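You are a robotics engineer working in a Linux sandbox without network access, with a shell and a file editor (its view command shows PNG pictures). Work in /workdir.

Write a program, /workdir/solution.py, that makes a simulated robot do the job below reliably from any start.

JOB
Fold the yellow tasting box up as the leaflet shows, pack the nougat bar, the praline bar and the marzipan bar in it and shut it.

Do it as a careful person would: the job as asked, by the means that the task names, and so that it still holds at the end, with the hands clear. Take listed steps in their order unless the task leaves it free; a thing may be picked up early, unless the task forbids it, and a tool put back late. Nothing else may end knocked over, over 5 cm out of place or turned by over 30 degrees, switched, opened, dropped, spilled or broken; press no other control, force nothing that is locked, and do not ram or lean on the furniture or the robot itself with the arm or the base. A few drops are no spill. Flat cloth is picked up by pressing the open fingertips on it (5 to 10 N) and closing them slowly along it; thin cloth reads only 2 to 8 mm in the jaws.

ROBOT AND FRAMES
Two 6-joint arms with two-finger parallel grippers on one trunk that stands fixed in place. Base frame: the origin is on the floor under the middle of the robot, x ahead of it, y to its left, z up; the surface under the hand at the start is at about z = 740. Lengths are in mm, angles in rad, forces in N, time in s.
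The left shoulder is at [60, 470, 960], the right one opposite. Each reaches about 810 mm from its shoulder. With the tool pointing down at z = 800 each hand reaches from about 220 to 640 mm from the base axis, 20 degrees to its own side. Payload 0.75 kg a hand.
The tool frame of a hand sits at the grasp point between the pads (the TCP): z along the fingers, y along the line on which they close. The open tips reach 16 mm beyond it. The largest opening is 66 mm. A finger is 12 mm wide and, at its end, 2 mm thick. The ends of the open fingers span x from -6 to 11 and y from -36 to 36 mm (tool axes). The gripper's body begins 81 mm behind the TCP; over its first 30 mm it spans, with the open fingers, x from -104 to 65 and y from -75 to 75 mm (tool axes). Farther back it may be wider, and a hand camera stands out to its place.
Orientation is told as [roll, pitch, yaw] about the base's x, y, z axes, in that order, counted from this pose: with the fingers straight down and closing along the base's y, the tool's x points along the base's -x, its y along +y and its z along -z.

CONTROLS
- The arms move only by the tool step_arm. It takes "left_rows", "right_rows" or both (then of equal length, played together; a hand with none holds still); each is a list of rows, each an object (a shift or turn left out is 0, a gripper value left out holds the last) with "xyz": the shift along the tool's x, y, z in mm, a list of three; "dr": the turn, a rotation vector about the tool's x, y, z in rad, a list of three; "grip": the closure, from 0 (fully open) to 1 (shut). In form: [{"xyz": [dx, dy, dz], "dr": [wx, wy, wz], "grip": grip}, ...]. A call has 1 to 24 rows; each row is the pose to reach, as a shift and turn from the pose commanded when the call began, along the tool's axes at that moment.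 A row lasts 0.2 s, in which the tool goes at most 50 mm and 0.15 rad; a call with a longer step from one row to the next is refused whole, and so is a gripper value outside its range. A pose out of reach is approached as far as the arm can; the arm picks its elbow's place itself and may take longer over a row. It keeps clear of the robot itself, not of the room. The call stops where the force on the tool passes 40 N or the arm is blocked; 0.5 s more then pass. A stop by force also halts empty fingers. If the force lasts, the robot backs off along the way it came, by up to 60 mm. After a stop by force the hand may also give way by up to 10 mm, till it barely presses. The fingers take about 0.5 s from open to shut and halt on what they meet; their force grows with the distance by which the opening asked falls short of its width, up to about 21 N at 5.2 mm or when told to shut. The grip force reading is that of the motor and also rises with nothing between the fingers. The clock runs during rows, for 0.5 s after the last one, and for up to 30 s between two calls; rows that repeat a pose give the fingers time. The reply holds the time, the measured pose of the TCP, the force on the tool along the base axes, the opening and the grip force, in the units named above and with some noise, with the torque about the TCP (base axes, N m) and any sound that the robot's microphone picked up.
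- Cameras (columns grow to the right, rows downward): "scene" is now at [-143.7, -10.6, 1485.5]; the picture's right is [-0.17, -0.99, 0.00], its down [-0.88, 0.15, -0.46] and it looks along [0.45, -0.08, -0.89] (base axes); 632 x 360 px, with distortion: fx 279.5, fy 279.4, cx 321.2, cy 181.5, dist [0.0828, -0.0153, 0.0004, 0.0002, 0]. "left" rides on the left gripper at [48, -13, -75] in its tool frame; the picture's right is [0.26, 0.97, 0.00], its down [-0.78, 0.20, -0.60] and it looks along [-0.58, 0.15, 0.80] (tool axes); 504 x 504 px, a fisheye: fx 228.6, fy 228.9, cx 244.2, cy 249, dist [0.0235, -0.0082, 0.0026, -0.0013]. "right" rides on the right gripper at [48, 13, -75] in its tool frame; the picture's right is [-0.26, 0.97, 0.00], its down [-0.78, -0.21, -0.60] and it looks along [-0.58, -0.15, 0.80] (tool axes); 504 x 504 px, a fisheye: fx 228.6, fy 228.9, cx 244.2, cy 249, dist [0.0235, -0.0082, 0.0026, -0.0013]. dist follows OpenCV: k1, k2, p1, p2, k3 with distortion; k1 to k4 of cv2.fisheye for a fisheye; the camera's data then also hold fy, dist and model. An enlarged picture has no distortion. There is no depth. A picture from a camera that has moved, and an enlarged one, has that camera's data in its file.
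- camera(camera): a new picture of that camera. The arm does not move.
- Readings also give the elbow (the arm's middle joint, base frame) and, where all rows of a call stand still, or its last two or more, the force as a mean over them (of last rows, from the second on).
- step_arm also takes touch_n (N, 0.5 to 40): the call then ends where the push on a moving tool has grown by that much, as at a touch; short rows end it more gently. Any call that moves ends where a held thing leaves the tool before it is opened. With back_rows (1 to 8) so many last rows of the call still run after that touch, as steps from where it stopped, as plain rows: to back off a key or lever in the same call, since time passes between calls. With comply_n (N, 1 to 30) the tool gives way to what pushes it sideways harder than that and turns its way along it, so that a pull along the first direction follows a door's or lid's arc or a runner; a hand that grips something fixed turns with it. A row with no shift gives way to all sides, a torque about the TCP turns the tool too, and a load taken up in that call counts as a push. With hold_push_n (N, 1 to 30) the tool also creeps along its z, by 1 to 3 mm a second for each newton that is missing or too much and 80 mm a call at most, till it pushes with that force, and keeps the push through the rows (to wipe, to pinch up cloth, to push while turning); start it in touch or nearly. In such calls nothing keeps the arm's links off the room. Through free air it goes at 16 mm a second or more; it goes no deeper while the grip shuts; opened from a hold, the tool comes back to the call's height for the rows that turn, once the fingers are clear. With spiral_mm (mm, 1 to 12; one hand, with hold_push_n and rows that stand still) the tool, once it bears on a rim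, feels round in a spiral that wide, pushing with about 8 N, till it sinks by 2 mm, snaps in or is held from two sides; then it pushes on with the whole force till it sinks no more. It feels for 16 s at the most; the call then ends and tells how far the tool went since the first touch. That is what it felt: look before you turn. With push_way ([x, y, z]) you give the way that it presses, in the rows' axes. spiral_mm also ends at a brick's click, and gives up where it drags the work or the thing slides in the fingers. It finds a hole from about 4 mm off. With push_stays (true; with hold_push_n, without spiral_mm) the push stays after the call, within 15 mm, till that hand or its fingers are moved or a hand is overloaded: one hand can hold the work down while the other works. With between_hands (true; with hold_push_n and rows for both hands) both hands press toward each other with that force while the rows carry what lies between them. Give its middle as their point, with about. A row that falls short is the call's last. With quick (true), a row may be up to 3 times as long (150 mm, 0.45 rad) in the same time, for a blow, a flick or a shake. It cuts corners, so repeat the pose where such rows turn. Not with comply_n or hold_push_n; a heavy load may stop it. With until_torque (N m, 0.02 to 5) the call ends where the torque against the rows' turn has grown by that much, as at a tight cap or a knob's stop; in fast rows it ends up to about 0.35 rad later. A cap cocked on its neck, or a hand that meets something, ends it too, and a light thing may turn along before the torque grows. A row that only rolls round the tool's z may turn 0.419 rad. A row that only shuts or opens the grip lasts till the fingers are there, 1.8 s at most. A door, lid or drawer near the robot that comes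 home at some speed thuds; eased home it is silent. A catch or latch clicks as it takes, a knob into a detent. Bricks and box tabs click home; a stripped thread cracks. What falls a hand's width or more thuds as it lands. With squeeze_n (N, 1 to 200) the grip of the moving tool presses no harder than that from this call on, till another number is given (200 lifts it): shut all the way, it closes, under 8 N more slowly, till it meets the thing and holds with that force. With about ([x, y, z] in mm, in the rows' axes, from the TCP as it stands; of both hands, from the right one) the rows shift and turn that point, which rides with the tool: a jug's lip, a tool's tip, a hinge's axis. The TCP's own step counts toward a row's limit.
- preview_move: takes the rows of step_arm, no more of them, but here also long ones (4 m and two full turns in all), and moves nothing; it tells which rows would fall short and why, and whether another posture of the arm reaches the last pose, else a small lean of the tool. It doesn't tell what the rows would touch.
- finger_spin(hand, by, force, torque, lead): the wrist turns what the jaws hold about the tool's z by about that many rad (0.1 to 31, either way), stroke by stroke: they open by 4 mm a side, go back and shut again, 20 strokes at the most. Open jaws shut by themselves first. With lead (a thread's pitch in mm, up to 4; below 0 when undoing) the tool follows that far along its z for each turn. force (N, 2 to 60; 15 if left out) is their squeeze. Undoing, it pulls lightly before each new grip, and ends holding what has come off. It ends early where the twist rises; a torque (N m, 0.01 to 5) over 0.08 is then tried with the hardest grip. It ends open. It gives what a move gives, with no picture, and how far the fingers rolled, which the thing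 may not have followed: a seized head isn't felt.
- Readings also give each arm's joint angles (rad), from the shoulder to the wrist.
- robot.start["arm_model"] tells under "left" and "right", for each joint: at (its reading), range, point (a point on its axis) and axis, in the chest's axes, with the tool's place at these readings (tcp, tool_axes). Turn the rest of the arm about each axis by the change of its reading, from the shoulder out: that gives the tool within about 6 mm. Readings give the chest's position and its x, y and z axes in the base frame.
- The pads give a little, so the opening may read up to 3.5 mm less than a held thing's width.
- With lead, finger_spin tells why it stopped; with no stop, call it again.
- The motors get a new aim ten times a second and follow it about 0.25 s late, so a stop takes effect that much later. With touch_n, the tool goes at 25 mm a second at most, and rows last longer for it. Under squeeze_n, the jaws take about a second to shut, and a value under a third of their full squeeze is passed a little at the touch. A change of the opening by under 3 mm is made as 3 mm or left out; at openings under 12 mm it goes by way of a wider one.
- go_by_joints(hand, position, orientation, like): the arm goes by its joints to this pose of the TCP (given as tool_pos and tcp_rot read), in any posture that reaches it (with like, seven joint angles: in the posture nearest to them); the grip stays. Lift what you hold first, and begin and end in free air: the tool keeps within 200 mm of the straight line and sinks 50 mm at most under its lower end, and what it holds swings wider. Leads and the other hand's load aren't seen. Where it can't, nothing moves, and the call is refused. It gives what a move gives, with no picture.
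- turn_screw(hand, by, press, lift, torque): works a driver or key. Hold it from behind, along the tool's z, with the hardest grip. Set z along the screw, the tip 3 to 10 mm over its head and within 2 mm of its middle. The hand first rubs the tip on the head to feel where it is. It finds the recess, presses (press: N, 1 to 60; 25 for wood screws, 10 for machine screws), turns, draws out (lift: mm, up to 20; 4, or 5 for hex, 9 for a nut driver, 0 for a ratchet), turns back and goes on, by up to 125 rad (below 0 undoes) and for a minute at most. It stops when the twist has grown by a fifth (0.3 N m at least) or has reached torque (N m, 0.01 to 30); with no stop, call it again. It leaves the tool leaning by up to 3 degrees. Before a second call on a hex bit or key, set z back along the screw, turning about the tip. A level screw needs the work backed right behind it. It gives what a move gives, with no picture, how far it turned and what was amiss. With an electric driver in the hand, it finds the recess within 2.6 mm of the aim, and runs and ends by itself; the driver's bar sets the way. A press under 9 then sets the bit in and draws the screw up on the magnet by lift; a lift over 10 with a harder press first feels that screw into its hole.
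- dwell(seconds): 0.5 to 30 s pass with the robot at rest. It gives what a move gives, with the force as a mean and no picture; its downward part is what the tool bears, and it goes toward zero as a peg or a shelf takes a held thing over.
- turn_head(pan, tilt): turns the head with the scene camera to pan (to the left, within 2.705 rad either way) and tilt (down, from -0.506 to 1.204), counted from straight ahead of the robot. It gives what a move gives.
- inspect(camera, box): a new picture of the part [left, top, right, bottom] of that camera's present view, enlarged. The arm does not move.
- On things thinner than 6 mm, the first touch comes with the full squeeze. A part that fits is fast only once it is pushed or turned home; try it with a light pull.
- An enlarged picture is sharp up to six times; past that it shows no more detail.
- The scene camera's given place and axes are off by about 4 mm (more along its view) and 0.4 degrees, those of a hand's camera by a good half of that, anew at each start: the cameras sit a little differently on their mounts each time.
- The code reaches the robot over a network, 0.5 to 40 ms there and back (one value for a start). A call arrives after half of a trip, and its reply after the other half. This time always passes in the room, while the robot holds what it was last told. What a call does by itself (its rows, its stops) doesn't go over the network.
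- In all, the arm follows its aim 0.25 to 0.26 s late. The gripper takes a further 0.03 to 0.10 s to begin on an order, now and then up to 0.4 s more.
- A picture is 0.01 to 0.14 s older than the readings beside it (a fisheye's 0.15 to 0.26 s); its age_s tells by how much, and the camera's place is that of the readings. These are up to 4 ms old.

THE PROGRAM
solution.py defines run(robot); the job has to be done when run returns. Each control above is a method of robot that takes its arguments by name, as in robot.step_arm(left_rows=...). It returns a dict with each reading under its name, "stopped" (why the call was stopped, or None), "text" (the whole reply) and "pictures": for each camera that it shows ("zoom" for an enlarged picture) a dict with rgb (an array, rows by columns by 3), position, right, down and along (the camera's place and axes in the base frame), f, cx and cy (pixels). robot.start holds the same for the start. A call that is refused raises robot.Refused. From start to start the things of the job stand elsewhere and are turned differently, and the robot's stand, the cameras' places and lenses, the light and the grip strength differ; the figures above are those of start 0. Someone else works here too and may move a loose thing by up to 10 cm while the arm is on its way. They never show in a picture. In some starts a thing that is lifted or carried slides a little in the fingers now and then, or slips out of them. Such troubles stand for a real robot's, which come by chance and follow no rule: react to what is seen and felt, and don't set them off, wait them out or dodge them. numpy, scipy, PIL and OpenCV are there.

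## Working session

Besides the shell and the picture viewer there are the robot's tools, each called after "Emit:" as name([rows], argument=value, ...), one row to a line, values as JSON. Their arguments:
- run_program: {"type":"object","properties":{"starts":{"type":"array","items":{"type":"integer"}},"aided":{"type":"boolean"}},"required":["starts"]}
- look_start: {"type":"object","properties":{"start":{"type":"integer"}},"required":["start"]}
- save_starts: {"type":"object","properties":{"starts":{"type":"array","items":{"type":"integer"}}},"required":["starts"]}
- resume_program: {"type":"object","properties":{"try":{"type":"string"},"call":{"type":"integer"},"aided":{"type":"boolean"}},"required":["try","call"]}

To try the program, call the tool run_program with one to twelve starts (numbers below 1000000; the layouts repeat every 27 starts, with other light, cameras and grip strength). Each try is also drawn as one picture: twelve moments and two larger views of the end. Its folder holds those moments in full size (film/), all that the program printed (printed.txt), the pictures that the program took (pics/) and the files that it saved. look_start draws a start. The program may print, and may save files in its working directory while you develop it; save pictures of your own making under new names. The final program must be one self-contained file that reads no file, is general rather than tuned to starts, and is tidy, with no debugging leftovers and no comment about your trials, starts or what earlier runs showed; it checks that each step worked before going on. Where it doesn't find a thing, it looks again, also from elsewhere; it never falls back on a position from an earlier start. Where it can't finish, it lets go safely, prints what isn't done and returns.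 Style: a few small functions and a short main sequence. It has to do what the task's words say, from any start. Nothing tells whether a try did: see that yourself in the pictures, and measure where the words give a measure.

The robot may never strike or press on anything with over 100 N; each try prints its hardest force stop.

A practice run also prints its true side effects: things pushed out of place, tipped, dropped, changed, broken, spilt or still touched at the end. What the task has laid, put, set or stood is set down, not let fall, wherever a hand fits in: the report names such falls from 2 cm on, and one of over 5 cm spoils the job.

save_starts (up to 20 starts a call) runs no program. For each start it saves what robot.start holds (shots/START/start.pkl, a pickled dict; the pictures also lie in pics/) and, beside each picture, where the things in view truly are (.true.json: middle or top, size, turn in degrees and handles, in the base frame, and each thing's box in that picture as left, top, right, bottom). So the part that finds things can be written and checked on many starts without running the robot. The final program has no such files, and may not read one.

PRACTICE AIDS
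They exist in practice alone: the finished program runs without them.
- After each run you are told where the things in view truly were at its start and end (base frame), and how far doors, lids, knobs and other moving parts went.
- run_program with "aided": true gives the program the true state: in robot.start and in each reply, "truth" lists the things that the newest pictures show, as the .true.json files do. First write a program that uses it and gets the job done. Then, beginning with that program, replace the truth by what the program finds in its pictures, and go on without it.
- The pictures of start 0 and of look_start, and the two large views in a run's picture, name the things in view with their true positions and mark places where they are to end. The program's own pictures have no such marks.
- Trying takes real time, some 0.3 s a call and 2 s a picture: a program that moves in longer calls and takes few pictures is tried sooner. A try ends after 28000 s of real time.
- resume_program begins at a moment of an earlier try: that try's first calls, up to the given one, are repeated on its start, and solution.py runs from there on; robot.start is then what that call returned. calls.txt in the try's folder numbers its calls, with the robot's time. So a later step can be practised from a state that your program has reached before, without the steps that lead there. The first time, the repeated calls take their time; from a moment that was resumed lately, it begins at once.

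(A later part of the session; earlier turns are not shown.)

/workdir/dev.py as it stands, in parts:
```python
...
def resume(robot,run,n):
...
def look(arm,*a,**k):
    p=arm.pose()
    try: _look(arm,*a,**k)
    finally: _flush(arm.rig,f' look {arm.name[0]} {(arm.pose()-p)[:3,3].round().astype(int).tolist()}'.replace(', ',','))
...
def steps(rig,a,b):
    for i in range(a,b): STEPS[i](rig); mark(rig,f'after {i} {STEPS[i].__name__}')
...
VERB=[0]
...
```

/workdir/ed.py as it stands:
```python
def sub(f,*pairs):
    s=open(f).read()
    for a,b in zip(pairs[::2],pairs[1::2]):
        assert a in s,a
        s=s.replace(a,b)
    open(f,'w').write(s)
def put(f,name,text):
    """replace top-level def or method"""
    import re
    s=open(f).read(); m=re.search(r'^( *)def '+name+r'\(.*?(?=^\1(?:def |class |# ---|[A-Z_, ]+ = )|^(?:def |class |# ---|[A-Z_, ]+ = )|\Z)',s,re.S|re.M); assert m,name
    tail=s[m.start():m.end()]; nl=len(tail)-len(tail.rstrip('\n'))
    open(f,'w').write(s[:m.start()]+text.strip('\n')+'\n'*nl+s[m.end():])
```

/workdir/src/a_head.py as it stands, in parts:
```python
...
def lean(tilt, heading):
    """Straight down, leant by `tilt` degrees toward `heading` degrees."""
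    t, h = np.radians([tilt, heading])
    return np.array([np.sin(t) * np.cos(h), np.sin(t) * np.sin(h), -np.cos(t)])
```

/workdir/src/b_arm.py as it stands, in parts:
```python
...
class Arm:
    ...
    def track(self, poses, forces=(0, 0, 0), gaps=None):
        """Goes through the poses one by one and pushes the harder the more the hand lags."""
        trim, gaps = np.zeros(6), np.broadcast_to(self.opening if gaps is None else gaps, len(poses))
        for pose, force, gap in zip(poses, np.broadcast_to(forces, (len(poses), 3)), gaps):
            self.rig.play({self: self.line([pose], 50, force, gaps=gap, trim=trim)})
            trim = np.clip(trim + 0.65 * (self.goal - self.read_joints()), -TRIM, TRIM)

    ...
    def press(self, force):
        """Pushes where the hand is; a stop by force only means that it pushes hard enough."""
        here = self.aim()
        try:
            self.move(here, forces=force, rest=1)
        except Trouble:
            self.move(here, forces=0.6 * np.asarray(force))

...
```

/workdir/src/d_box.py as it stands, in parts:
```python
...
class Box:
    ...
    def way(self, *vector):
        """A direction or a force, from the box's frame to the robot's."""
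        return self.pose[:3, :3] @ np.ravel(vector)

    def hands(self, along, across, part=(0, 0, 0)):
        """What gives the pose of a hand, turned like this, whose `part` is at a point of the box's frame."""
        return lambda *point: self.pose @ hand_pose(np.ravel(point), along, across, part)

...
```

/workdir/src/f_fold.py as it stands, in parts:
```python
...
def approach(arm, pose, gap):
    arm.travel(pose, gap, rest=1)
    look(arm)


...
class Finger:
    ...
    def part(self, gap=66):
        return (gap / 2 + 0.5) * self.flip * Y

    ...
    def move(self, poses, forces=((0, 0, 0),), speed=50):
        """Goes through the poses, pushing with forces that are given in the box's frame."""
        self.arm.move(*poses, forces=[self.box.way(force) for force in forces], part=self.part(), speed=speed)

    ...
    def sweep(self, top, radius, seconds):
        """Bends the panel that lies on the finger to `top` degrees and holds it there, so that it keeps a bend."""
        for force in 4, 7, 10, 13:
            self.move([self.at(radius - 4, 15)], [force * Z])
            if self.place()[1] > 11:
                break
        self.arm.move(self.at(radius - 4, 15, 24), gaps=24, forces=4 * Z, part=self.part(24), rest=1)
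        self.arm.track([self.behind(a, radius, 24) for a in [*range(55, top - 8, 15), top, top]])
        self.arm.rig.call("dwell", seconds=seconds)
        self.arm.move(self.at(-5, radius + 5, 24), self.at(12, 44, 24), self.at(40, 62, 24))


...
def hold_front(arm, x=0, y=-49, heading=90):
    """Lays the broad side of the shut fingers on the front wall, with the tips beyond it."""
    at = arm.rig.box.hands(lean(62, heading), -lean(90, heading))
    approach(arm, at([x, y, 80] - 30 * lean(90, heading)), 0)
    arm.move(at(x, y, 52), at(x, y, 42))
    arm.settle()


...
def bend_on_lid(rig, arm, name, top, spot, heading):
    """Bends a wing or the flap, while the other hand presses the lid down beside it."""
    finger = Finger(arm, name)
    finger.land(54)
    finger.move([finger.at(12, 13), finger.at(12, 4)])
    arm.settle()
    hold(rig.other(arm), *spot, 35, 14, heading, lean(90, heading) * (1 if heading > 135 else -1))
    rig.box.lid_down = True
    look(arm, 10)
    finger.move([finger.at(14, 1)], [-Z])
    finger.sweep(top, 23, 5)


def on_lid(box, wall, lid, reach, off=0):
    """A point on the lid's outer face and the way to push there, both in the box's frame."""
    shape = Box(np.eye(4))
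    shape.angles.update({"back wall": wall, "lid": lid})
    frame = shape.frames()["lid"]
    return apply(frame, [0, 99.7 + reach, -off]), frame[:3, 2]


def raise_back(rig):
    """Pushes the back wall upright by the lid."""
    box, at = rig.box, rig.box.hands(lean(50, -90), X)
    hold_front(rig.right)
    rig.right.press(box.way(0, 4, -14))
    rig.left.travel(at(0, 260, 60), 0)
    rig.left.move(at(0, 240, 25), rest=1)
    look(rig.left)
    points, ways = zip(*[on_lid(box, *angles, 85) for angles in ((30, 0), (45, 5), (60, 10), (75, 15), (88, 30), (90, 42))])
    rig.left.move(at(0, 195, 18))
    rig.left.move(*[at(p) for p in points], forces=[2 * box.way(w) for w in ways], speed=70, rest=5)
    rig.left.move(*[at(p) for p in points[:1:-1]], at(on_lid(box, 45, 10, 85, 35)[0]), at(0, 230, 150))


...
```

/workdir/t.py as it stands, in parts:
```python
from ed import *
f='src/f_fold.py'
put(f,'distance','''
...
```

```bash
cd /workdir && cat src/e_find.py src/g_bars.py src/h_main.py
```

```text
# ---------------------------------------------------------------- finding things

MIDDLE = np.array([0, 50, 0])  # of the flat blank, in the box's frame
BAR = np.array([(x, y, z) for x in (-17.3, 17.3) for y in (-31.3, 31.3) for z in (0.7, 19.3)])  # the rounded corners
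WRAPPERS = {"nougat": (-0.8, -0.42, 0), "praline": (0, -0.8, -0.62), "marzipan": (-0.45, 0, -0.1)}  # log colours


def on_table(x, y, degrees=0):
    return shift(x, y, TABLE) @ spin(Z, degrees)


def scene_view(rig, point=(450, 0, TABLE), half=640):
    """An enlarged scene picture that shows `half` mm to either side of a point."""
    local = apply(inv(camera_pose(rig.scene)), point)
    middle, size = project(rig.scene, local), np.array([1, 0.6]) * half * rig.scene["f"] / local[2]
    picture = rig.call("inspect", camera="scene", box=[*(middle - size), *(middle + size)])["pictures"]["zoom"]
    return View(picture, camera_pose(picture))


def hand_view(arm):
    return View(arm.rig.call("camera", camera=arm.name)["pictures"][arm.name], arm.pose() @ arm.mount)


def agrees(view, box):
    differ, both = view.misfit(box)
    return differ < 0.2 * both


def search_box(view, box):
    """Tries the box, folded as it is, all over the table and leaves it where it fits the picture best."""
    points = apply(inv(box.pose), box.outlines()[0][::8]) - MIDDLE
    cover = cv2.blur(np.float32(view.card + 0.4 * view.hidden), (7, 7))
    places = np.mgrid[250:680:14, -350:350:14, TABLE:TABLE + 1].reshape(3, -1).T
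    tries = []
    for yaw in range(0, 360, 8):
        scores = sample(cover, view.pixels(places[:, None] + apply(spin(Z, yaw), points))).mean(1)
        tries.append((scores.max(), shift(places[scores.argmax()]) @ spin(Z, yaw) @ shift(-MIDDLE)))
    fits = []
    for _, box.pose in sorted(tries, key=lambda t: -t[0])[:8]:
        fit_box(view, box, slip=20, bend=0.01)
        fits.append((view.misfit(box)[0], box.pose))
    box.pose = min(fits, key=lambda f: f[0])[1]


def measure(view, box, name):
    """Sets a crease to the angle at which its panel fits the picture best."""
    moving = MOVES[:, NAMES.index(name) - 1]

    def cost(angle):
        box.angles[name] = angle
        m = view.match(box, 3)
        own, good = moving[m.panels] & ~m.covered, m.found & (np.abs(m.misses) < 2)
        return view.misfit(box)[0] / 12 - (own & good).sum() + 0.3 * (own & ~good).sum()

    box.angles[name] = min(np.arange(0.0, 116, 3), key=cost)


def survey(rig, *creases):
    """Finds the box with the scene camera and measures the named creases."""
    box = rig.box
    for _ in range(2):
        view = scene_view(rig, apply(box.pose, MIDDLE + 25 * Z), 300)
        fit_box(view, box, slip=10, bend=0.01)
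        for name in creases:
            measure(view, box, name)
        fit_box(view, box, bend=box.play(), reaches=(5, 3, 3))
        if agrees(view, box):
            return
        search_box(scene_view(rig), box)
    raise Trouble("the box is not found")


def look(arm, slip=4.0):
    """Corrects the hand's place against the box by the hand's own camera."""
    box, view = arm.rig.box, hand_view(arm)
    before = arm.error, box.pose, dict(box.angles)
    fit_box(view, box, arm, slip, box.play(), (30, 20, 12, 8, 5, 3, 3))
    if not agrees(view, box):
        arm.error, box.pose, box.angles = before
        raise Trouble("the box is not as it was")


def fit_bar(view, outline, rise):
    """The bar whose shape fits an outline in the picture, and by how many mm it misses it.

    `rise` tells how far in mm the camera's height may be off.
    """
    ways = np.array([(np.cos(a), np.sin(a)) for a in np.arange(16) * np.pi / 8]).T
    seen = (outline @ ways).max(0)
    scale = 50 / (seen[:8] + seen[8:]).mean()

    def pose(p):
        return shift(0, 0, p[3]) @ on_table(*p[:3])

    def misses(p):
        return np.r_[((view.pixels(apply(pose(p), BAR)) @ ways).max(0) - seen) * scale, p[3] / rise]

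    start = least_squares(lambda p: view.pixels([*p, TABLE + 10]) - outline.mean(0), view.pose[:2, 3] + 1).x
    best = min((least_squares(misses, [*start, yaw, 0]) for yaw in (0, 60, 120)), key=lambda fit: fit.cost)
    return pose(best.x), np.sqrt(best.cost / 8)


def find_bar(view, name, near=(450, 0), within=560, rise=0.1):
    """The pose of a bar that the picture shows near a place, or None."""
    logs = np.log(view.rgb + 12)
    hue = logs - np.median(logs[~view.hidden & (view.yellow < 0.45)], 0)
    hue, wrapper = hue - hue.mean(2, keepdims=True), WRAPPERS[name] - np.mean(WRAPPERS[name])
    along = hue @ unit(wrapper)
    mask = np.uint8((along > 0.3 * np.linalg.norm(wrapper)) & (along > 0.8 * np.linalg.norm(hue, axis=2)))
    blobs = cv2.findContours(cv2.morphologyEx(mask, cv2.MORPH_CLOSE, np.ones((5, 5))), cv2.RETR_EXTERNAL,
                             cv2.CHAIN_APPROX_NONE)[0]
    fits = [fit_bar(view, blob[:, 0], rise) for blob in sorted(blobs, key=len)[-4:] if len(blob) > 40]
    fits = [(miss, pose) for pose, miss in fits if miss < 3.5 and np.linalg.norm(pose[:2, 3] - near) < within]
    return min(fits, key=lambda f: f[0])[1] if fits else None


def in_the_way(x, y):
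    """Whether the box or the hands will pass low over a point of the table."""
    return ((abs(y) < 130) | (abs(y) < 205) & (x < 590) | (np.hypot(x - 445, y) < 220)
            | (abs(x - 385) < 45) & (y > -240) & (y < 275))


def free_spot(view, near, barred=lambda x, y: False):
    """A place on bare table for a bar, in easy reach and not far from `near`."""
    x, y, z = np.mgrid[250:750:4, -620:620:4, TABLE:TABLE + 1][..., 0]
    logs = np.log(sample(view.picture["rgb"], view.pixels(np.stack([x, y, z], -1))).astype(np.float32) + 12)
    slope = cv2.morphologyEx(cv2.blur(logs, (3, 3)), cv2.MORPH_GRADIENT, np.ones((3, 3))).mean(2)
    plain = slope < max(0.05, 3 * np.median(slope))
    patches = cv2.connectedComponents(np.uint8(plain), connectivity=4)[1]
    table = patches == np.bincount(patches[plain & (abs(y) < 400) & (x < 650)]).argmax()
    room = 4 * cv2.distanceTransform(np.pad(np.uint8(table & (barred(x, y) == 0)), 1), cv2.DIST_L2, 5)[1:-1, 1:-1]
    room[(np.hypot(x - 60, abs(y) - 470) > 550) | (near[1] * np.sign(y) < -80)] = 0
    best = np.argmax(10 * np.minimum(room, 70) - np.hypot(x - near[0], y - near[1]))
    require(room.flat[best] > 35, "there is no room to put a bar down")
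    return on_table(x.flat[best], y.flat[best])


# ---------------------------------------------------------------- the bars

def locate_bar(rig, name):
    """Looks for a bar with the scene camera, then closer, then with the hands' cameras."""
    for y, half in (0, 640), (0, 250), (-350, 330), (350, 330):
        bar = find_bar(scene_view(rig, (450, y, TABLE), half), name)
        if bar is not None:
            return bar
    for arm in rig.right, rig.left:
        for y in 400, 150:
            arm.travel(hand_pose([440, -y * arm.side, 950], -Z, Y), 66, rest=1)
            bar = find_bar(hand_view(arm), name, rise=3)
            park(arm)
            if bar is not None:
                return bar
    raise Trouble(f"the {name} bar is not found")


def plan_carry(rig, bar, goals):
    """The arm, grip and goal with which a bar is carried most upright, or None."""
    leans = [(pitch, roll) for pitch in (0, -12, 12, -24, 24, -36, 36, -48, 48) for roll in (0, -8, 8, -16, 16)]
    for pitch, roll in sorted(leans, key=lambda a: abs(a[0]) + 2.5 * abs(a[1])):
        plans = []
        for arm in rig.left, rig.right:
            for goal in goals if bar[1, 3] * arm.side < 60 else ():
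                for flip in 1, -1:
                    grip = shift(11 * Z) @ spin(X, pitch) @ spin(Y, roll) @ hand_pose(0 * Z, -Z, flip * X)
                    poses = [bar, shift(75 * Z) @ bar, goal] + [shift(45 * Z) @ between(bar, goal, t / 9) for t in range(10)]
                    joints = np.array([solve(arm.side, pose @ grip) for pose in poses])
                    if leeway(joints) > 0.08:
                        plans.append((np.abs(joints[:, 5]).max() + np.ptp(joints[:, 5]), arm, grip, goal))
        if plans:
            return min(plans, key=lambda plan: plan[0])[1:]
    return None


def holding(arm):
    return 28 < arm.gap() < 42


def pick(arm, name, bar, grip):
    """Takes a bar gently and lifts it a little; gives the pose in which it lay."""
    arm.travel(shift(75 * Z) @ bar @ grip, 66)
    for height in 75, 30:
        arm.move(shift(height * Z) @ bar @ grip, rest=1)
        seen = find_bar(hand_view(arm), name, bar[:2, 3], 30, rise=20)
        require(seen is not None and abs(seen[:3, 0] @ bar[:3, 0]) > 0.95, f"the {name} bar has been moved")
        bar = seen if seen[:3, 0] @ bar[:3, 0] > 0 else seen @ spin(Z, 180)
    arm.move(bar @ grip, speed=50)
    arm.settle()
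    arm.jaws(0, rows=8, squeeze_n=5)
    require(holding(arm), f"the {name} bar is not in the hand")
    arm.move(shift(26 * Z) @ bar @ grip, speed=50)
    return bar


def put_down(arm, pose):
    arm.move(pose, speed=40, rest=1)
    arm.jaws(42, squeeze_n=200)
    arm.rise()


def put_aside(rig, name, bar, spot):
    plan = plan_carry(rig, bar, [spot @ spin(Z, yaw) for yaw in range(0, 360, 30)])
    require(plan, f"the {name} bar is out of reach")
    arm, grip, goal = plan
    goal = shift(0, 0, pick(arm, name, bar, grip)[2, 3] - TABLE) @ goal @ grip
    arm.move(shift(26 * Z) @ goal)
    put_down(arm, goal)


def put_in(rig, name, bar, slot):
    """Carries a bar low to the box's side, over the wall and into its place; a far one is first brought nearer."""
    box = rig.box
    plan = plan_carry(rig, bar, [box.pose @ shift(slot, 3, CARD) @ spin(Z, yaw) for yaw in (0, 180)])
    if not plan:
        near = apply(box.pose, [170 * np.sign(slot or -bar[1, 3]), 0, 0])
        return put_aside(rig, name, bar, free_spot(scene_view(rig), near))
    arm, grip, goal = plan
    place = inv(box.pose) @ goal @ grip
    beside = shift(135 * arm.side - slot, 0, 0) @ place
    pick(arm, name, bar, grip)
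    arm.move(box.pose @ shift(23 * Z) @ beside, rest=1)
    try:
        look(arm)
        require(holding(arm), f"the {name} bar has slipped out")
    except Trouble:
        put_down(arm, shift(-26 * Z) @ arm.aim())
        raise
    arm.move(box.pose @ shift(44 * Z) @ beside)
    arm.settle()
    arm.move(box.pose @ shift(44 * Z) @ place, box.pose @ shift(22 * Z) @ place)
    arm.settle()
    put_down(arm, box.pose @ place)


def packed(box, bar):
    return (np.abs(apply(inv(box.pose) @ bar, BAR)[:, :2] - [0, 3]) < [72, 48]).all()


# ---------------------------------------------------------------- the job

def begin(robot):
    rig = Rig(robot)
    for arm in rig.left, rig.right:
        picture = robot.start["pictures"][arm.name]
        arm.mount = find_mount(picture, inv(arm.read_pose()) @ camera_pose(picture), arm.gap())[0]
    rig.play({arm: arm.swing(hand_pose([400, -140 * arm.side, 900], lean(20, 90 * arm.side), Y)) for arm in (rig.left, rig.right)})
    rig.feel_friction()
    park(rig.left, rig.right)
    rig.call("turn_head", pan=0, tilt=0.9)
    rig.scene = rig.call("camera", camera="scene")["pictures"]["scene"]
    rig.box = Box(on_table(450, 0))
    search_box(scene_view(rig), rig.box)
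    survey(rig)
    return rig


def let_go(rig):
    """Eases off, opens the jaws that may hold something and draws the hands back along their fingers."""
    for arm in rig.arms:
        with suppress(Trouble):
            arm.move(arm.pose())
            arm.jaws(66 * (arm.gap() > 1.5), squeeze_n=200)
    for arm in rig.arms:
        with suppress(Trouble):
            arm.move(shift(15 * Z) @ arm.aim() @ shift(-30 * Z))


def attempt(rig, action, *arguments):
    """Runs an action, takes the hands away and tells whether it ran to its end."""
    try:
        action(rig, *arguments)
        return True
    except Trouble as why:
        print(f"{action.__name__}: {why}")
        let_go(rig)
        return False
    finally:
        rig.box.lid_down = False
        park(*rig.arms)


def set_out(rig, goal, action):
    """Brings the box to a pose on the table."""
    for _ in range(7):
        distance, angle = offset(rig.box, goal)
        if distance < 10 and abs(angle) < 4:
            return
        attempt(rig, action, goal)
        survey(rig)
    raise Trouble("the box cannot be brought into place")


def fold(rig, name, least, action, *arguments):
    """Repeats an action until it has run through and a crease stays folded by at least so many degrees."""
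    for _ in range(4):
        finished = attempt(rig, action, *arguments)
        survey(rig, name)
        if finished and rig.box.angles[name] >= least:
            return
    raise Trouble(f"the {name} does not stay folded")


def clear_table(rig):
    """Puts aside the bars that lie where the box will be worked on."""
    for name in WRAPPERS:
        for _ in range(5):
            bar = locate_bar(rig, name)
            if not in_the_way(*apply(bar, BAR).T[:2]).any():
                break
            attempt(rig, put_aside, name, bar, free_spot(scene_view(rig), bar[:3, 3], in_the_way))
        else:
            raise Trouble(f"the {name} bar cannot be put aside")


def pack(rig):
    bars = {name: locate_bar(rig, name) for name in WRAPPERS}
    slots = dict(zip(sorted(bars, key=lambda name: bars[name][1, 3]), (45, 0, -45)))
    for name, bar in bars.items():
        for _ in range(6):
            attempt(rig, put_in, name, bar, slots[name])
            survey(rig)
            bar = locate_bar(rig, name)
            if packed(rig.box, bar):
                break
        else:
            raise Trouble(f"the {name} bar is not in the box")


def lay_out(rig):
    clear_table(rig)
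    set_out(rig, MID, shove)
    clear_table(rig)


def fold_sides(rig):
    for arm in rig.right, rig.left:
        fold(rig, arm.name + " side", 76, fold_side, arm)


def fold_ears(rig):
    for arm in rig.left, rig.right:
        for end, name in (-1, "front"), (1, "back"):
            fold(rig, f"{arm.name} {name} ear", 75, fold_ear, arm, end)


def fold_front(rig):
    fold(rig, "wall top", 10, pry_front)
    fold(rig, "front wall", 35, raise_front)
    fold(rig, "wall top", 28, bend_inner_wall)
    fold(rig, "front wall", 82, lock_front)


def fold_wings(rig):
    set_out(rig, NEAR, slide_tray)
    fold(rig, "back wall", 9, start_back)
    fold(rig, "left lid wing", 82, bend_on_lid, rig.left, "left lid wing", 150, (30, 156), 180)
    fold(rig, "right lid wing", 82, bend_on_lid, rig.right, "right lid wing", 150, (20, 156), 30)


def fold_back(rig):
    set_out(rig, ACROSS, slide_tray)
    fold(rig, "lid flap", 40, bend_on_lid, rig.left, "lid flap", 95, (0, 162), 90)
    fold(rig, "back wall", 35, raise_back)


def fill(rig):
    set_out(rig, NEAR, slide_tray)
    pack(rig)


def shut(rig):
    set_out(rig, ACROSS, slide_tray)
    fold(rig, "lid", 85, shut_lid)


STEPS = lay_out, fold_sides, fold_ears, fold_front, fold_wings, fold_back, fill, shut
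```

```bash
cd /workdir && cat dev.py e.py mk.sh last.sh ed.py
```

```text
# ---------------------------------------------------------------- DEV ONLY
import pickle, copy, time, traceback
np.set_printoptions(precision=1,suppress=True,linewidth=200)
_L=open('log.txt','w'); _S={}; _N=[0]; _T0=time.time()
def log(*a): _L.write(f'#{_N[0]} '+' '.join(str(x) for x in a)+'\n'); _L.flush()
_call=Rig.call
def _c(self,control,**k):
    r=_call(self,control,**k); _N[0]+=1
    if control=='dwell' and 'truth' in self.robot.start: _keep(self); peek(self)
    if 'truth' in r and r.get('pictures'): self.truth=r['truth']
    for l in r['text'].split('\n'):
        if any(w in l for w in('sound','heard','short','click','clear')): log('TXT',l)
    _keep(self)
    return r
Rig.call=_c
def _keep(rig):
    st={k:v for k,v in rig.__dict__.items() if k not in('robot','left','right','arms','reply','view')}
    if 'scene' in st: st['scene']={k:v for k,v in st['scene'].items() if k!='rgb'}
    if isinstance(st.get('box'),Box): st['box']=dict(st['box'].__dict__)
    _S[_N[0]]=copy.deepcopy((st,[{k:v for k,v in a.__dict__.items() if k!='rig'} for a in(rig.left,rig.right)],{k:v for k,v in rig.reply.items() if k not in('pictures','truth')}))
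def mark(rig,tag=''):
    _keep(rig); log('MARK',tag,'t',rig.reply['time_s'],'real',int(time.time()-_T0))
def resume(robot,run,n):
    import glob
    st,arms,reply=pickle.load(open(glob.glob(f'/workdir/runs/{run}*/state.pkl')[0],'rb'))[n]
    rig=Rig.__new__(Rig); rig.__dict__.update(st); rig.robot=robot; rig.reply=reply; _N[0]=n
    if isinstance(st.get('box'),dict): rig.box=Box.__new__(Box); rig.box.lid_down=False; rig.box.__dict__.update(st['box'])
    for nm,d in zip(('left','right'),arms):
        a=Arm.__new__(Arm); a.__dict__.update(d); a.rig=rig; setattr(rig,nm,a); a.__dict__.setdefault('strain',np.zeros(6)); a.__dict__.setdefault('opening',a.gap())
    rig.arms=rig.left,rig.right
    return rig
def truth(rig,tag=''):
    T=getattr(rig,'truth',None) or rig.robot.start.get('truth')
    if T is None: return
    if isinstance(T,dict): T=T['things']
    o=[];A={}
    for t in T:
        n=t['name'].replace('yellow tasting box','').strip()
        if n=='': o.append(f"{t['centre'][0]:.0f},{t['centre'][1]:.0f},{t['yaw']:.0f}"+(f" tilt {t['tilt']}" if t['tilt'] else '')); A['box']=t
        elif 'now' in t:
            A[n]=t['now']
            if abs(t['now'])>1.5: o.append(f"{short(n)}={t['now']:.0f}")
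    log('  TRUE',tag,' '.join(o)); return A
def show(arm,B,tag='',part=(0,0,0)):
    log(tag,arm.name,'at',apply(inv(B)@arm.pose(),part),'aim',apply(inv(B)@arm.aim(),part),'gap',arm.gap())
def zoom(rig,p,w=70):
    if not hasattr(rig,'P'): rig.P={k:v for k,v in rig.call('camera',camera='scene')['pictures']['scene'].items() if k!='rgb'}
    P=rig.P; d=np.array(p)-P['position']; z=d@P['along']
    u,v=P['cx']+P['f']*(d@P['right'])/z, P['cy']+P['f']*(d@P['down'])/z
    return rig.call('inspect',camera='scene',box=[u-w,v-w*.57,u+w,v+w*.57])['pictures']['zoom']
def run(robot):
    try: experiment(robot)
    except Exception: log('EXC',[(f.name,f.lineno) for f in traceback.extract_tb(__import__('sys').exc_info()[2])][1:],repr(__import__('sys').exc_info()[1])[:300])
    pickle.dump(_S,open('state.pkl','wb'))

def short(n): return {'right side':'RS','left side':'LS','lid':'lid','lid flap':'flap'}.get(n) or ''.join(w[0] for w in n.split()).upper()
def state(box): return f"{box.pose[0,3]:.0f},{box.pose[1,3]:.0f},{np.degrees(np.arctan2(box.pose[1,0],box.pose[0,0])):.0f} "+' '.join(f'{short(k)}={v:.0f}' for k,v in box.angles.items() if abs(v)>3)
def overlay(view,m):
    im=view.picture['rgb'].copy()
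    for p,g in zip(m.pixels,m.good): cv2.circle(im,tuple(int(round(v)) for v in p),1,(0,0,255) if g else (255,0,0),-1)
    cv2.imwrite(f'v{_N[0]:03d}.jpg',im[:,:,::-1])
def adopt(rig):
    A=truth(rig)
    for k,v in A.items():
        if k in rig.box.angles: rig.box.angles[k]=v

def tbars(rig):
    T=rig.truth; T=T['things'] if isinstance(T,dict) else T
    return ' '.join(f"{t['name'][:3]}({t['centre'][0]:.0f},{t['centre'][1]:.0f},{t['centre'][2]:.0f},{t['yaw']:.0f}{',tilt%d'%t['tilt'] if t['tilt'] else ''})" for t in T if 'bar' in t['name'])
def diff(rig):
    T=getattr(rig,'truth',None)
    if T is None: return state(rig.box)
    T=T['things'] if isinstance(T,dict) else T; o=[]; box=rig.box
    for t in T:
        n=t['name'].replace('yellow tasting box','').strip()
        if n=='': o.append(f"{t['centre'][0]:.0f},{t['centre'][1]:.0f},{t['yaw']:.0f}"+(f" tilt{t['tilt']}" if t['tilt'] else '')+f" d({box.pose[0,3]-t['centre'][0]:.0f},{box.pose[1,3]-t['centre'][1]:.0f},{(np.degrees(np.arctan2(box.pose[1,0],box.pose[0,0]))-t['yaw']+180)%360-180:.0f})")
        elif 'now' in t and n in box.angles:
            a,b=t['now'],box.angles[n]; last=_last.get(n,0)
            if abs(a-b)>6: o.append(f"{short(n)}={a:.0f}/{b:.0f}")
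            elif abs(a-last)>3: o.append(f"{short(n)}={a:.0f}")
            else: continue
            _last[n]=a
    return ' '.join(o)
_last={}; _q=[]
_agrees=agrees
def agrees(view,box):
    a,b=view.misfit(box); _q.append(round(a/max(b,1),2)); _q.append(view); return _agrees(view,box)
def _flush(rig,tag):
    r=[x for x in _q[::2]]; v=_q[-1] if _q else None; _q.clear()
    if v is not None:
        try:
            m=v.match(rig.box,3); m.good=m.found&(np.abs(m.misses)<1.5); overlay(v,m)
        except Trouble: pass
    log(tag,*r,diff(rig)); _keep(rig)
_look=look
def look(arm,*a,**k):
    p=arm.pose()
    try: _look(arm,*a,**k)
    finally: _flush(arm.rig,f' look {arm.name[0]} {(arm.pose()-p)[:3,3].round().astype(int).tolist()}'.replace(', ',','))
_survey=survey
def survey(rig,*a):
    try: _survey(rig,*a)
    finally: _flush(rig,' survey')
_attempt=attempt
FAILS=[2]
def attempt(rig,action,*a):
    assert FAILS[0]>0,'too many failures'
    log(action.__name__,*[getattr(x,'name',x) for x in a if not isinstance(x,np.ndarray)]); _near[0]=(999,''); ok=_attempt(rig,action,*a)
    if _near[0][0]<15: log('  peek NEAR',*_near[0])
    FAILS[0]-=not ok
    return ok
_print=print
def print(*a): log('PRINT',*a,[(f.name,f.lineno) for f in traceback.extract_tb(__import__('sys').exc_info()[2])][1:4])
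_locate=locate_bar
def locate_bar(rig,name):
    b=_locate(rig,name)
    if name=='nougat' or hasattr(rig,'verbose'): log(' bar',name,b[:2,3].round(),tbars(rig) if hasattr(rig,'truth') else '')
    return b
def peek(rig,tag=''):
    rig.call('camera',camera='scene'); log('  peek',tag,diff(rig))
def steps(rig,a,b):
    for i in range(a,b): STEPS[i](rig); mark(rig,f'after {i} {STEPS[i].__name__}')
def where_from(robot,*runs):
    import glob
    for r in runs:
        for f in glob.glob(f'/workdir/runs/{r}*/state.pkl'):
            for n,(st,arms,reply) in pickle.load(open(f,'rb')).items():
                if reply['time_s']==robot.start['time_s'] and np.allclose(reply['left_tool_pos'],robot.start['left_tool_pos'],atol=.3): best=(f.split('/')[3],n)
    return resume(robot,*best)

def tip(arm,part=(0,0,0)): return str(apply(inv(arm.rig.box.pose)@arm.pose(),part).round().astype(int).tolist()).replace(' ','')
_hold=hold
def hold(arm,*a,**k): _hold(arm,*a,**k); log('  held',a[:2],tip(arm))
def ftip(f):
    p=apply(inv(f.box.pose)@f.arm.pose(),f.part(f.arm.gap()))-f.origin; q=apply(inv(f.box.pose)@f.arm.aim(),f.part(f.arm.opening))-f.origin
    return f'({p@f.out:.0f},{p[2]:.0f}) aim ({q@f.out:.0f},{q[2]:.0f})'
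VERB=[0]
_fm=Finger.move
def _fmove(self,*a,**k):
    _fm(self,*a,**k)
    if VERB[0]: log('   f',ftip(self))
Finger.move=_fmove

def _boxes(g):
    b=[((-20,-75,-126),(20,75,-90)),((20,-30,-125),(65,30,-85)),((-107,-25,-130),(-20,25,-97)),((-122,-25,-172),(-20,25,-130)),((-30,-35,-240),(30,35,-126))]
    for w,t,z0,z1 in (9,6,-20,0),(17,15,-45,-20),(26,24,-90,-45):
        b+=[((-w,g/2,z0),(w,g/2+t,z1)),((-w,-g/2-t,z0),(w,-g/2,z1))]
    return np.array(b,float)
_G=np.mgrid[0:1:5j,0:1:7j,0:1:3j].reshape(3,-1).T
def clearance(a,ga,b,gb):
    best=(999,'')
    for (p,gp),(q,gq),fl in ((a,ga),(b,gb),1),((b,gb),(a,ga),-1):
        A,B=_boxes(gp),_boxes(gq); P=apply(inv(q)@p,A[:,None,0]+_G*(A[:,None,1]-A[:,None,0]))
        d=np.maximum(B[:,0]-P[:,:,None],P[:,:,None]-B[:,1]); d=(np.linalg.norm(np.maximum(d,0),axis=-1)+np.minimum(d.max(-1),0)).min(1)
        i,j=np.unravel_index(d.argmin(),d.shape); N=['rail','cam','dummy','dummy2','wrist']+['finger']*6
        best=min(best,(int(d.min()),'-'.join([N[i],N[j]][::fl])))
    return best
_play=Rig.play; _near=[(999,'')]
def _p(self,paths,*a,**k):
    for i in range(0,max(len(p) for p in paths.values())+1,2):
        v=[]
        for arm in self.arms:
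            q,_,g=paths[arm][min(i,len(paths[arm])-1)] if arm in paths else (arm.goal,0,arm.opening)
            v+=[links(arm.side,q+arm.error)[-1],g]
        if np.linalg.norm(v[0][:3,3]-v[2][:3,3])<320: _near[0]=min(_near[0],(*clearance(*v),_N[0]))
    _play(self,paths,*a,**k)
Rig.play=_p
def experiment(robot):
    VERB[0]=1; rig=resume(robot,'078',451); steps(rig,5,8)
#!/bin/sh
cd /workdir; cat src/*.py dev.py $EXTRA e.py > solution.py; python3 -m py_compile solution.py
#!/bin/sh
# last.sh RUN [from-call] [to-call]: logs of all starts of a run
cd /workdir; for r in runs/$1*; do echo; echo "== $r"; awk -v n=${2:-0} -v m=${3:-9999} '{c=substr($1,2)+0; if (c>=n && c<=m) print}' $r/log.txt | sed -E 's/ d\(-?[0-4],-?[0-4],-?[0-2]\)//; s/  +/ /g' | awk '{ if ($2=="f") printf " %s/%s", $3,$5; else if ($2=="look"||$2=="held"||$2=="peek"||$2=="survey") { $1=""; printf " |%s",$0 } else printf "\n%s",$0}' | cut -c1-${W:-420}; done
def sub(f,*pairs):
    s=open(f).read()
    for a,b in zip(pairs[::2],pairs[1::2]):
        assert a in s,a
        s=s.replace(a,b)
    open(f,'w').write(s)
def put(f,name,text):
    """replace top-level def or method"""
    import re
    s=open(f).read(); m=re.search(r'^( *)def '+name+r'\(.*?(?=^\1(?:def |class |# ---|[A-Z_, ]+ = )|^(?:def |class |# ---|[A-Z_, ]+ = )|\Z)',s,re.S|re.M); assert m,name
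    tail=s[m.start():m.end()]; nl=len(tail)-len(tail.rstrip('\n'))
    open(f,'w').write(s[:m.start()]+text.strip('\n')+'\n'*nl+s[m.end():])
```

```bash
cd /workdir && W=900 ./last.sh 080; ls runs/080_start4 runs/080_start4/film; cat mont.py; grep -n "def raise_back" -A28 x.py; cat e064.py
```

```text
== runs/080_start4

#451 bend_on_lid left lid flap 95 (0, 162) 90 | look l [-1,2,-3] 0.09 384,-57,1 RLW=85 LLW=93 BW=18 RBE=83 LBE=84 RS=88 LS=88 IW=96 WT=83 (10,4)/(12,4) | look r [-1,1,3] 0.02 384,-57,1 | held (0, 162) [3,160,5] | look l [-2,1,-1] 0.04 386,-57,2 tilt18 d(0,-8,1) flap=25/-0 (19,2)/(14,1) (20,9)/(19,15) (19,11)/(19,15) (16,15)/(19,15) | peek 386,-58,2 tilt18 d(0,-7,1) flap=45/-0 | peek NEAR 7 finger-finger 459 | survey 0.02 386,-61,2 LFE=89 FW=89
#479 raise_back | look r [-3,-1,-4] 0.03 386,-61,2 | look l [0,0,0] 0.29 381,-62,2 d(6,4,-1) WT=92/82 IW=87/96 RLW=85/79
#488 PRINT raise_back: the box is not as it was [('raise_back', 1104), ('look', 1473), ('look', 695)] | survey 0.02 381,-62,3 WT=93/82 IW=86/96 RLW=85/79
#498 raise_back | look r [0,0,0] 0.03 381,-62,3 WT=93/82 IW=86/96 RLW=85/79 | look l [0,0,0] 0.28 379,-62,3 WT=94/82 IW=86/96 RLW=85/79
#506 PRINT raise_back: the box is not as it was [('raise_back', 1104), ('look', 1473), ('look', 695)] | survey 0.02 379,-62,3 WT=93/82 IW=86/96 RLW=85/78
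#516 EXC [('experiment', 1544), ('steps', 1497), ('fold_back', 1361), ('fold', 1294), ('attempt', 1482)] AssertionError('too many failures')
runs/080_start4:
calls.txt
film
film.png
log.txt
pics
printed.txt
solution.py
state.pkl
v454.jpg
v459.jpg
v462.jpg
v479.jpg
v482.jpg
v488.jpg
v498.jpg
v501.jpg
v506.jpg
v516.jpg

runs/080_start4/film:
00_681s.png
01_681s.png
02_713s.png
03_713s.png
04_713s.png
05_713s.png
06_753s.png
07_753s.png
08_753s.png
09_753s.png
10_789s.png
11_789s.png
import sys,glob
from PIL import Image, ImageDraw
def mont(fs,out='m.png',cols=3,scale=1.0):
    ims=[Image.open(f).convert('RGB') for f in fs]
    ims=[i.resize((int(i.width*scale),int(i.height*scale)),Image.LANCZOS) for i in ims]
    rows=[ims[i:i+cols] for i in range(0,len(ims),cols)]
    W=Image.new('RGB',(max(sum(i.width for i in r) for r in rows),sum(max(i.height for i in r) for r in rows)))
    y=0;k=0
    for r in rows:
        x=0
        for i in r:
            W.paste(i,(x,y)); ImageDraw.Draw(W).text((x+3,y+3),fs[k].split('/')[-1][:-4],fill=(0,255,255)); x+=i.width;k+=1
        y+=max(i.height for i in r)
    W.save(out)
if __name__=='__main__':
    mont(sys.argv[3:],cols=int(sys.argv[1]),scale=float(sys.argv[2]))
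def experiment(robot):
    rig=resume(robot,'059',361); L,R=rig.left,rig.right; box=rig.box; Rm=box.pose[:3,:3]
    T=lambda y,z,t=22:box.pose@hand_pose([0,y,z],lean(t,90),Y,[0,1.7,0])
    def V(bw,a,t,s=57,off=0):
        p,n=lid_pose(box,bw,a,s,off); return box.pose@hand_pose(apply(inv(box.pose),p[:3,3]),lean(t,-90),Y,[0,-33,0])
    push_lid(L,[(90,48),(88,30),(60,15),(45,10,85,30)],0)
    L.travel(V(45,10,50,70,35),gap=66,rest=2); look(L); Rm=box.pose[:3,:3]; mark(rig,'open behind')
    S=[(50,18,50,70),(75,20,50,65),(88,32,45,60),(90,50,35,57),(90,60,30,57),(90,66,28,57)]
    for ss in (S[:3],S[3:]):
        L.move(*[V(*s) for s in ss],forces=[lid_pose(box,*s[:2])[1]*3 for s in ss],part=[0,-33,0],speed=70); show(L,box.pose,'V',[0,34,0]); seel(rig)
    mark(rig,'lid 66'); back_off(R,40); R.move(shift(0,-60,50)@R.aim()); R.travel(T(-150,90)); R.move(T(-92,46)); R.settle(); look(R); R.move(T(-82,45)); R.settle(); seel(rig); mark(rig,'ready')
    def each(i): show(R,box.pose); show(L,box.pose,'V',[0,34,0]); seel(rig); mark(rig)
    track(R,[T(-62,45),T(-52,45),T(-44,45),T(-44,45),T(-46,36)],[0]*5,each=each)
    a0=L.aim()
    for a,f in ((8,5),(16,7)): L.move(shift(0,0,-a)@a0,forces=Rm@[0,-3,-f]); each(0)
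    R.move(T(-58,52),T(-90,70)); seel(rig,'right off'); L.move(shift(0,0,-24)@a0,forces=[0,0,-10],rest=10); each(0); rise(L,120); rig.call('dwell',seconds=20); seel(rig); mark(rig)
```

```bash
cd /workdir && python3 mont.py 3 1 runs/080_start4/v462.jpg runs/080_start4/v488.jpg runs/080_start4/v482.jpg runs/080_start4/v498.jpg runs/080_start4/v479.jpg; cat runs/080_start4/log.txt | head -30
```

```text
#451 bend_on_lid left lid flap 95 (0, 162) 90
#454  look l [-1,2,-3] 0.09 384,-57,1 d(1,3,0) RLW=85 LLW=93 BW=18 RBE=83 LBE=84 RS=88 LS=88 IW=96 WT=83
#455    f (10,4) aim (12,4)
#459  look r [-1,1,3] 0.02 384,-57,1 d(1,3,0)
#461   held (0, 162) [3,160,5]
#462  look l [-2,1,-1] 0.04 386,-57,2 tilt18 d(0,-8,1) flap=25/-0
#463    f (19,2) aim (14,1)
#464    f (20,9) aim (19,15)
#465    f (19,11) aim (19,15)
#466    f (16,15) aim (19,15)
#474   peek  386,-58,2 tilt18 d(0,-7,1) flap=45/-0
#478   peek NEAR 7 finger-finger 459
#479  survey 0.02 386,-61,2 d(2,4,0) LFE=89 FW=89
#479 raise_back
#482  look r [-3,-1,-4] 0.03 386,-61,2 d(1,3,-1)
#488  look l [0,0,0] 0.29 381,-62,2 d(6,4,-1) WT=92/82 IW=87/96 RLW=85/79
#488 PRINT raise_back: the box is not as it was [('raise_back', 1104), ('look', 1473), ('look', 695)]
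#498  survey 0.02 381,-62,3 d(1,3,0) WT=93/82 IW=86/96 RLW=85/79
#498 raise_back
#501  look r [0,0,0] 0.03 381,-62,3 d(0,3,-1) WT=93/82 IW=86/96 RLW=85/79
#506  look l [0,0,0] 0.28 379,-62,3 d(2,3,-1) WT=94/82 IW=86/96 RLW=85/79
#506 PRINT raise_back: the box is not as it was [('raise_back', 1104), ('look', 1473), ('look', 695)]
#516  survey 0.02 379,-62,3 d(1,2,0) WT=93/82 IW=86/96 RLW=85/78
#516 EXC [('experiment', 1544), ('steps', 1497), ('fold_back', 1361), ('fold', 1294), ('attempt', 1482)] AssertionError('too many failures')
```

View /workdir/m.png

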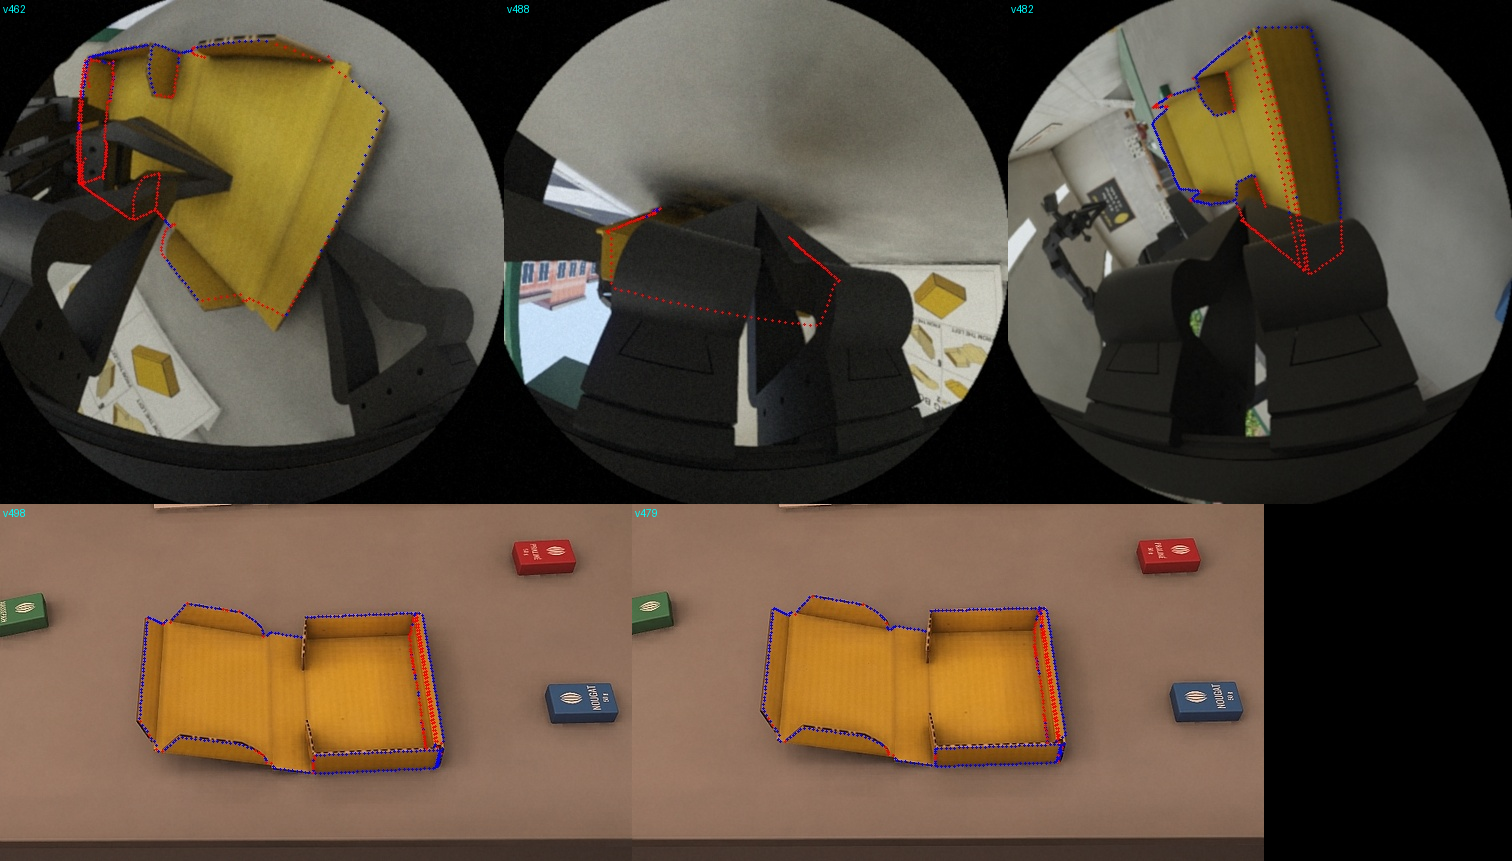

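```bash
cd /workdir && cat tr.py; python3 tr.py 080 460 476 lr; cat runs/080_start4/printed.txt | head -30
```

```text
from lib import *
def tr(run,a,b,arms='lr',box=False):
    S=pickle.load(open(glob.glob(f'runs/{run}*/state.pkl')[0],'rb'))
    for n in range(a,b):
        r=FakeRig(run,n); M=inv(r.box.pose) if box else shift(0,0,-740)
        print(n,r.reply['time_s'],*[f"{x.name[0]} {(M@x.pose())[:3,3]} aim {(M@x.aim())[:3,3]} g{x.gap():.0f} F{np.round(r.reply[x.name+'_ft_force'])}" for x in (r.left,r.right) if x.name[0] in arms],(r.reply['stopped'] or '')[:30])
if __name__=='__main__':
    tr(sys.argv[1],int(sys.argv[2]),int(sys.argv[3]),sys.argv[4],len(sys.argv)>5)
460 697.1 l [379.9 145.   28.4] aim [380.2 146.8  28.9] g66 F[-5.  2.  5.] r [384.8 109.4   9.8] aim [381.9 107.9   2. ] g0 F[-10. -16.  14.] 
461 698.2 l [379.9 144.9  28.4] aim [380.2 146.8  28.9] g66 F[-4.  2.  4.] r [385.2 105.7   5.3] aim [381.9 107.9   2. ] g0 F[ 4. 12. 20.] 
462 698.2 l [377.6 146.   27.9] aim [377.9 147.8  28.4] g66 F[-4.  2.  4.] r [385.2 105.7   5.3] aim [381.9 107.9   2. ] g0 F[ 4. 12. 20.] 
463 699.2 l [380.5 143.9  26.9] aim [376.5 138.   25.9] g65 F[-1. 17. 21.] r [385.4 105.2   5.1] aim [381.9 107.9   2. ] g0 F[ 4. 12. 21.] 
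464 700.5 l [377.5 143.9  34.4] aim [376.3 143.   39.9] g66 F[  8.  -4. -17.] r [385.1 105.3   5.3] aim [381.9 107.9   2. ] g0 F[ 4. 11. 21.] 
465 701.3 l [378.5 143.   36. ] aim [376.3 143.   39.9] g66 F[ -1.   3. -16.] r [385.2 105.1   5.3] aim [381.9 107.9   2. ] g0 F[ 4. 10. 22.] 
466 702.0 l [379.6 140.5  40.1] aim [376.3 143.   39.9] g66 F[ -2.   6. -16.] r [385.2 105.    5.2] aim [381.9 107.9   2. ] g0 F[ 4. 10. 22.] 
467 703.1 l [379.2 149.7  32.1] aim [375.6 157.   24.3] g24 F[ 1. -2.  3.] r [385.2 105.    5.3] aim [381.9 107.9   2. ] g0 F[ 6. 12. 22.] 
468 704.1 l [375.2 149.9  29.9] aim [375.8 152.5  28.8] g24 F[-0. -0. -7.] r [385.2 105.    5.3] aim [381.9 107.9   2. ] g0 F[ 6. 12. 21.] 
469 704.8 l [377.3 146.6  31.7] aim [376.1 147.3  31.9] g24 F[-0.  2. -7.] r [385.2 105.    5.3] aim [381.9 107.9   2. ] g0 F[ 6. 12. 22.] 
470 705.6 l [377.  141.7  33.9] aim [376.3 141.6  33.6] g24 F[-1.  2. -7.] r [385.2 105.    5.3] aim [381.9 107.9   2. ] g0 F[ 5. 12. 21.] 
471 706.3 l [376.3 137.3  34.4] aim [376.5 137.6  33.8] g24 F[-4.  5.  2.] r [385.2 105.    5.2] aim [381.9 107.9   2. ] g0 F[ 5. 11. 20.] 
472 707.0 l [377.6 136.4  35.1] aim [376.5 137.6  33.8] g24 F[-3.  3.  4.] r [385.2 105.    5.2] aim [381.9 107.9   2. ] g0 F[ 4. 11. 21.] 
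473 712.5 l [377.7 136.3  35.1] aim [376.5 137.6  33.8] g24 F[-3.  3.  4.] r [385.2 105.    5.2] aim [381.9 107.9   2. ] g0 F[ 5. 10. 21.] 
474 712.5 l [377.7 136.3  35.1] aim [376.5 137.6  33.8] g24 F[-3.  3.  4.] r [385.2 105.    5.2] aim [381.9 107.9   2. ] g0 F[ 5. 10. 21.] 
475 714.3 l [374.3 174.6  73.2] aim [374.6 178.   71.3] g24 F[ 7. -4. -8.] r [385.2 105.    5.2] aim [381.9 107.9   2. ] g0 F[ 5. 10. 22.] 
```

```bash
cd /workdir && python3 - <<'E'
from ed import *
f='src/f_fold.py'
sub(f,'''        self.arm.move(self.at(radius - 4, 15, 24), gaps=24, forces=4 * Z, part=self.part(24), rest=1)
''','''        self.arm.track([self.at(radius - 4, 14, gap) for gap in (52, 38, 24)], 3 * Z, (52, 38, 24))
''','''    rig.box.lid_down = True
    look(arm, 10)
''','''    rig.box.lid_down, rig.box.angles[name] = True, max(rig.box.angles[name], 24)
    look(arm, 10)
''')
put(f,'raise_back','''
def raise_back(rig):
    """Pushes the back wall upright by the lid."""
    box, at = rig.box, rig.box.hands(lean(50, -90), Y)
    hold_front(rig.right)
    rig.right.press(box.way(0, 4, -14))
    approach(rig.left, at(0, 270, 110), 0)
    rig.left.move(at(0, 250, 30), at(0, 195, 25))
    points, ways = zip(*[on_lid(box, *angles, 85) for angles in ((30, 0), (45, 5), (60, 10), (75, 15), (88, 30), (90, 42))])
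    rig.left.move(*[at(p) for p in points], forces=[2 * box.way(w) for w in ways], speed=70, rest=5)
    rig.left.move(*[at(p) for p in points[:1:-1]], at(on_lid(box, 45, 10, 85, 35)[0]), at(0, 230, 150))
    box.angles.update({"back wall": 45, "lid": 19})
''')
E
cat > e.py <<'E'
def experiment(robot):
    VERB[0]=1; rig=resume(robot,'078',451); steps(rig,5,8)
E
./mk.sh
```

```text
(no output)
```

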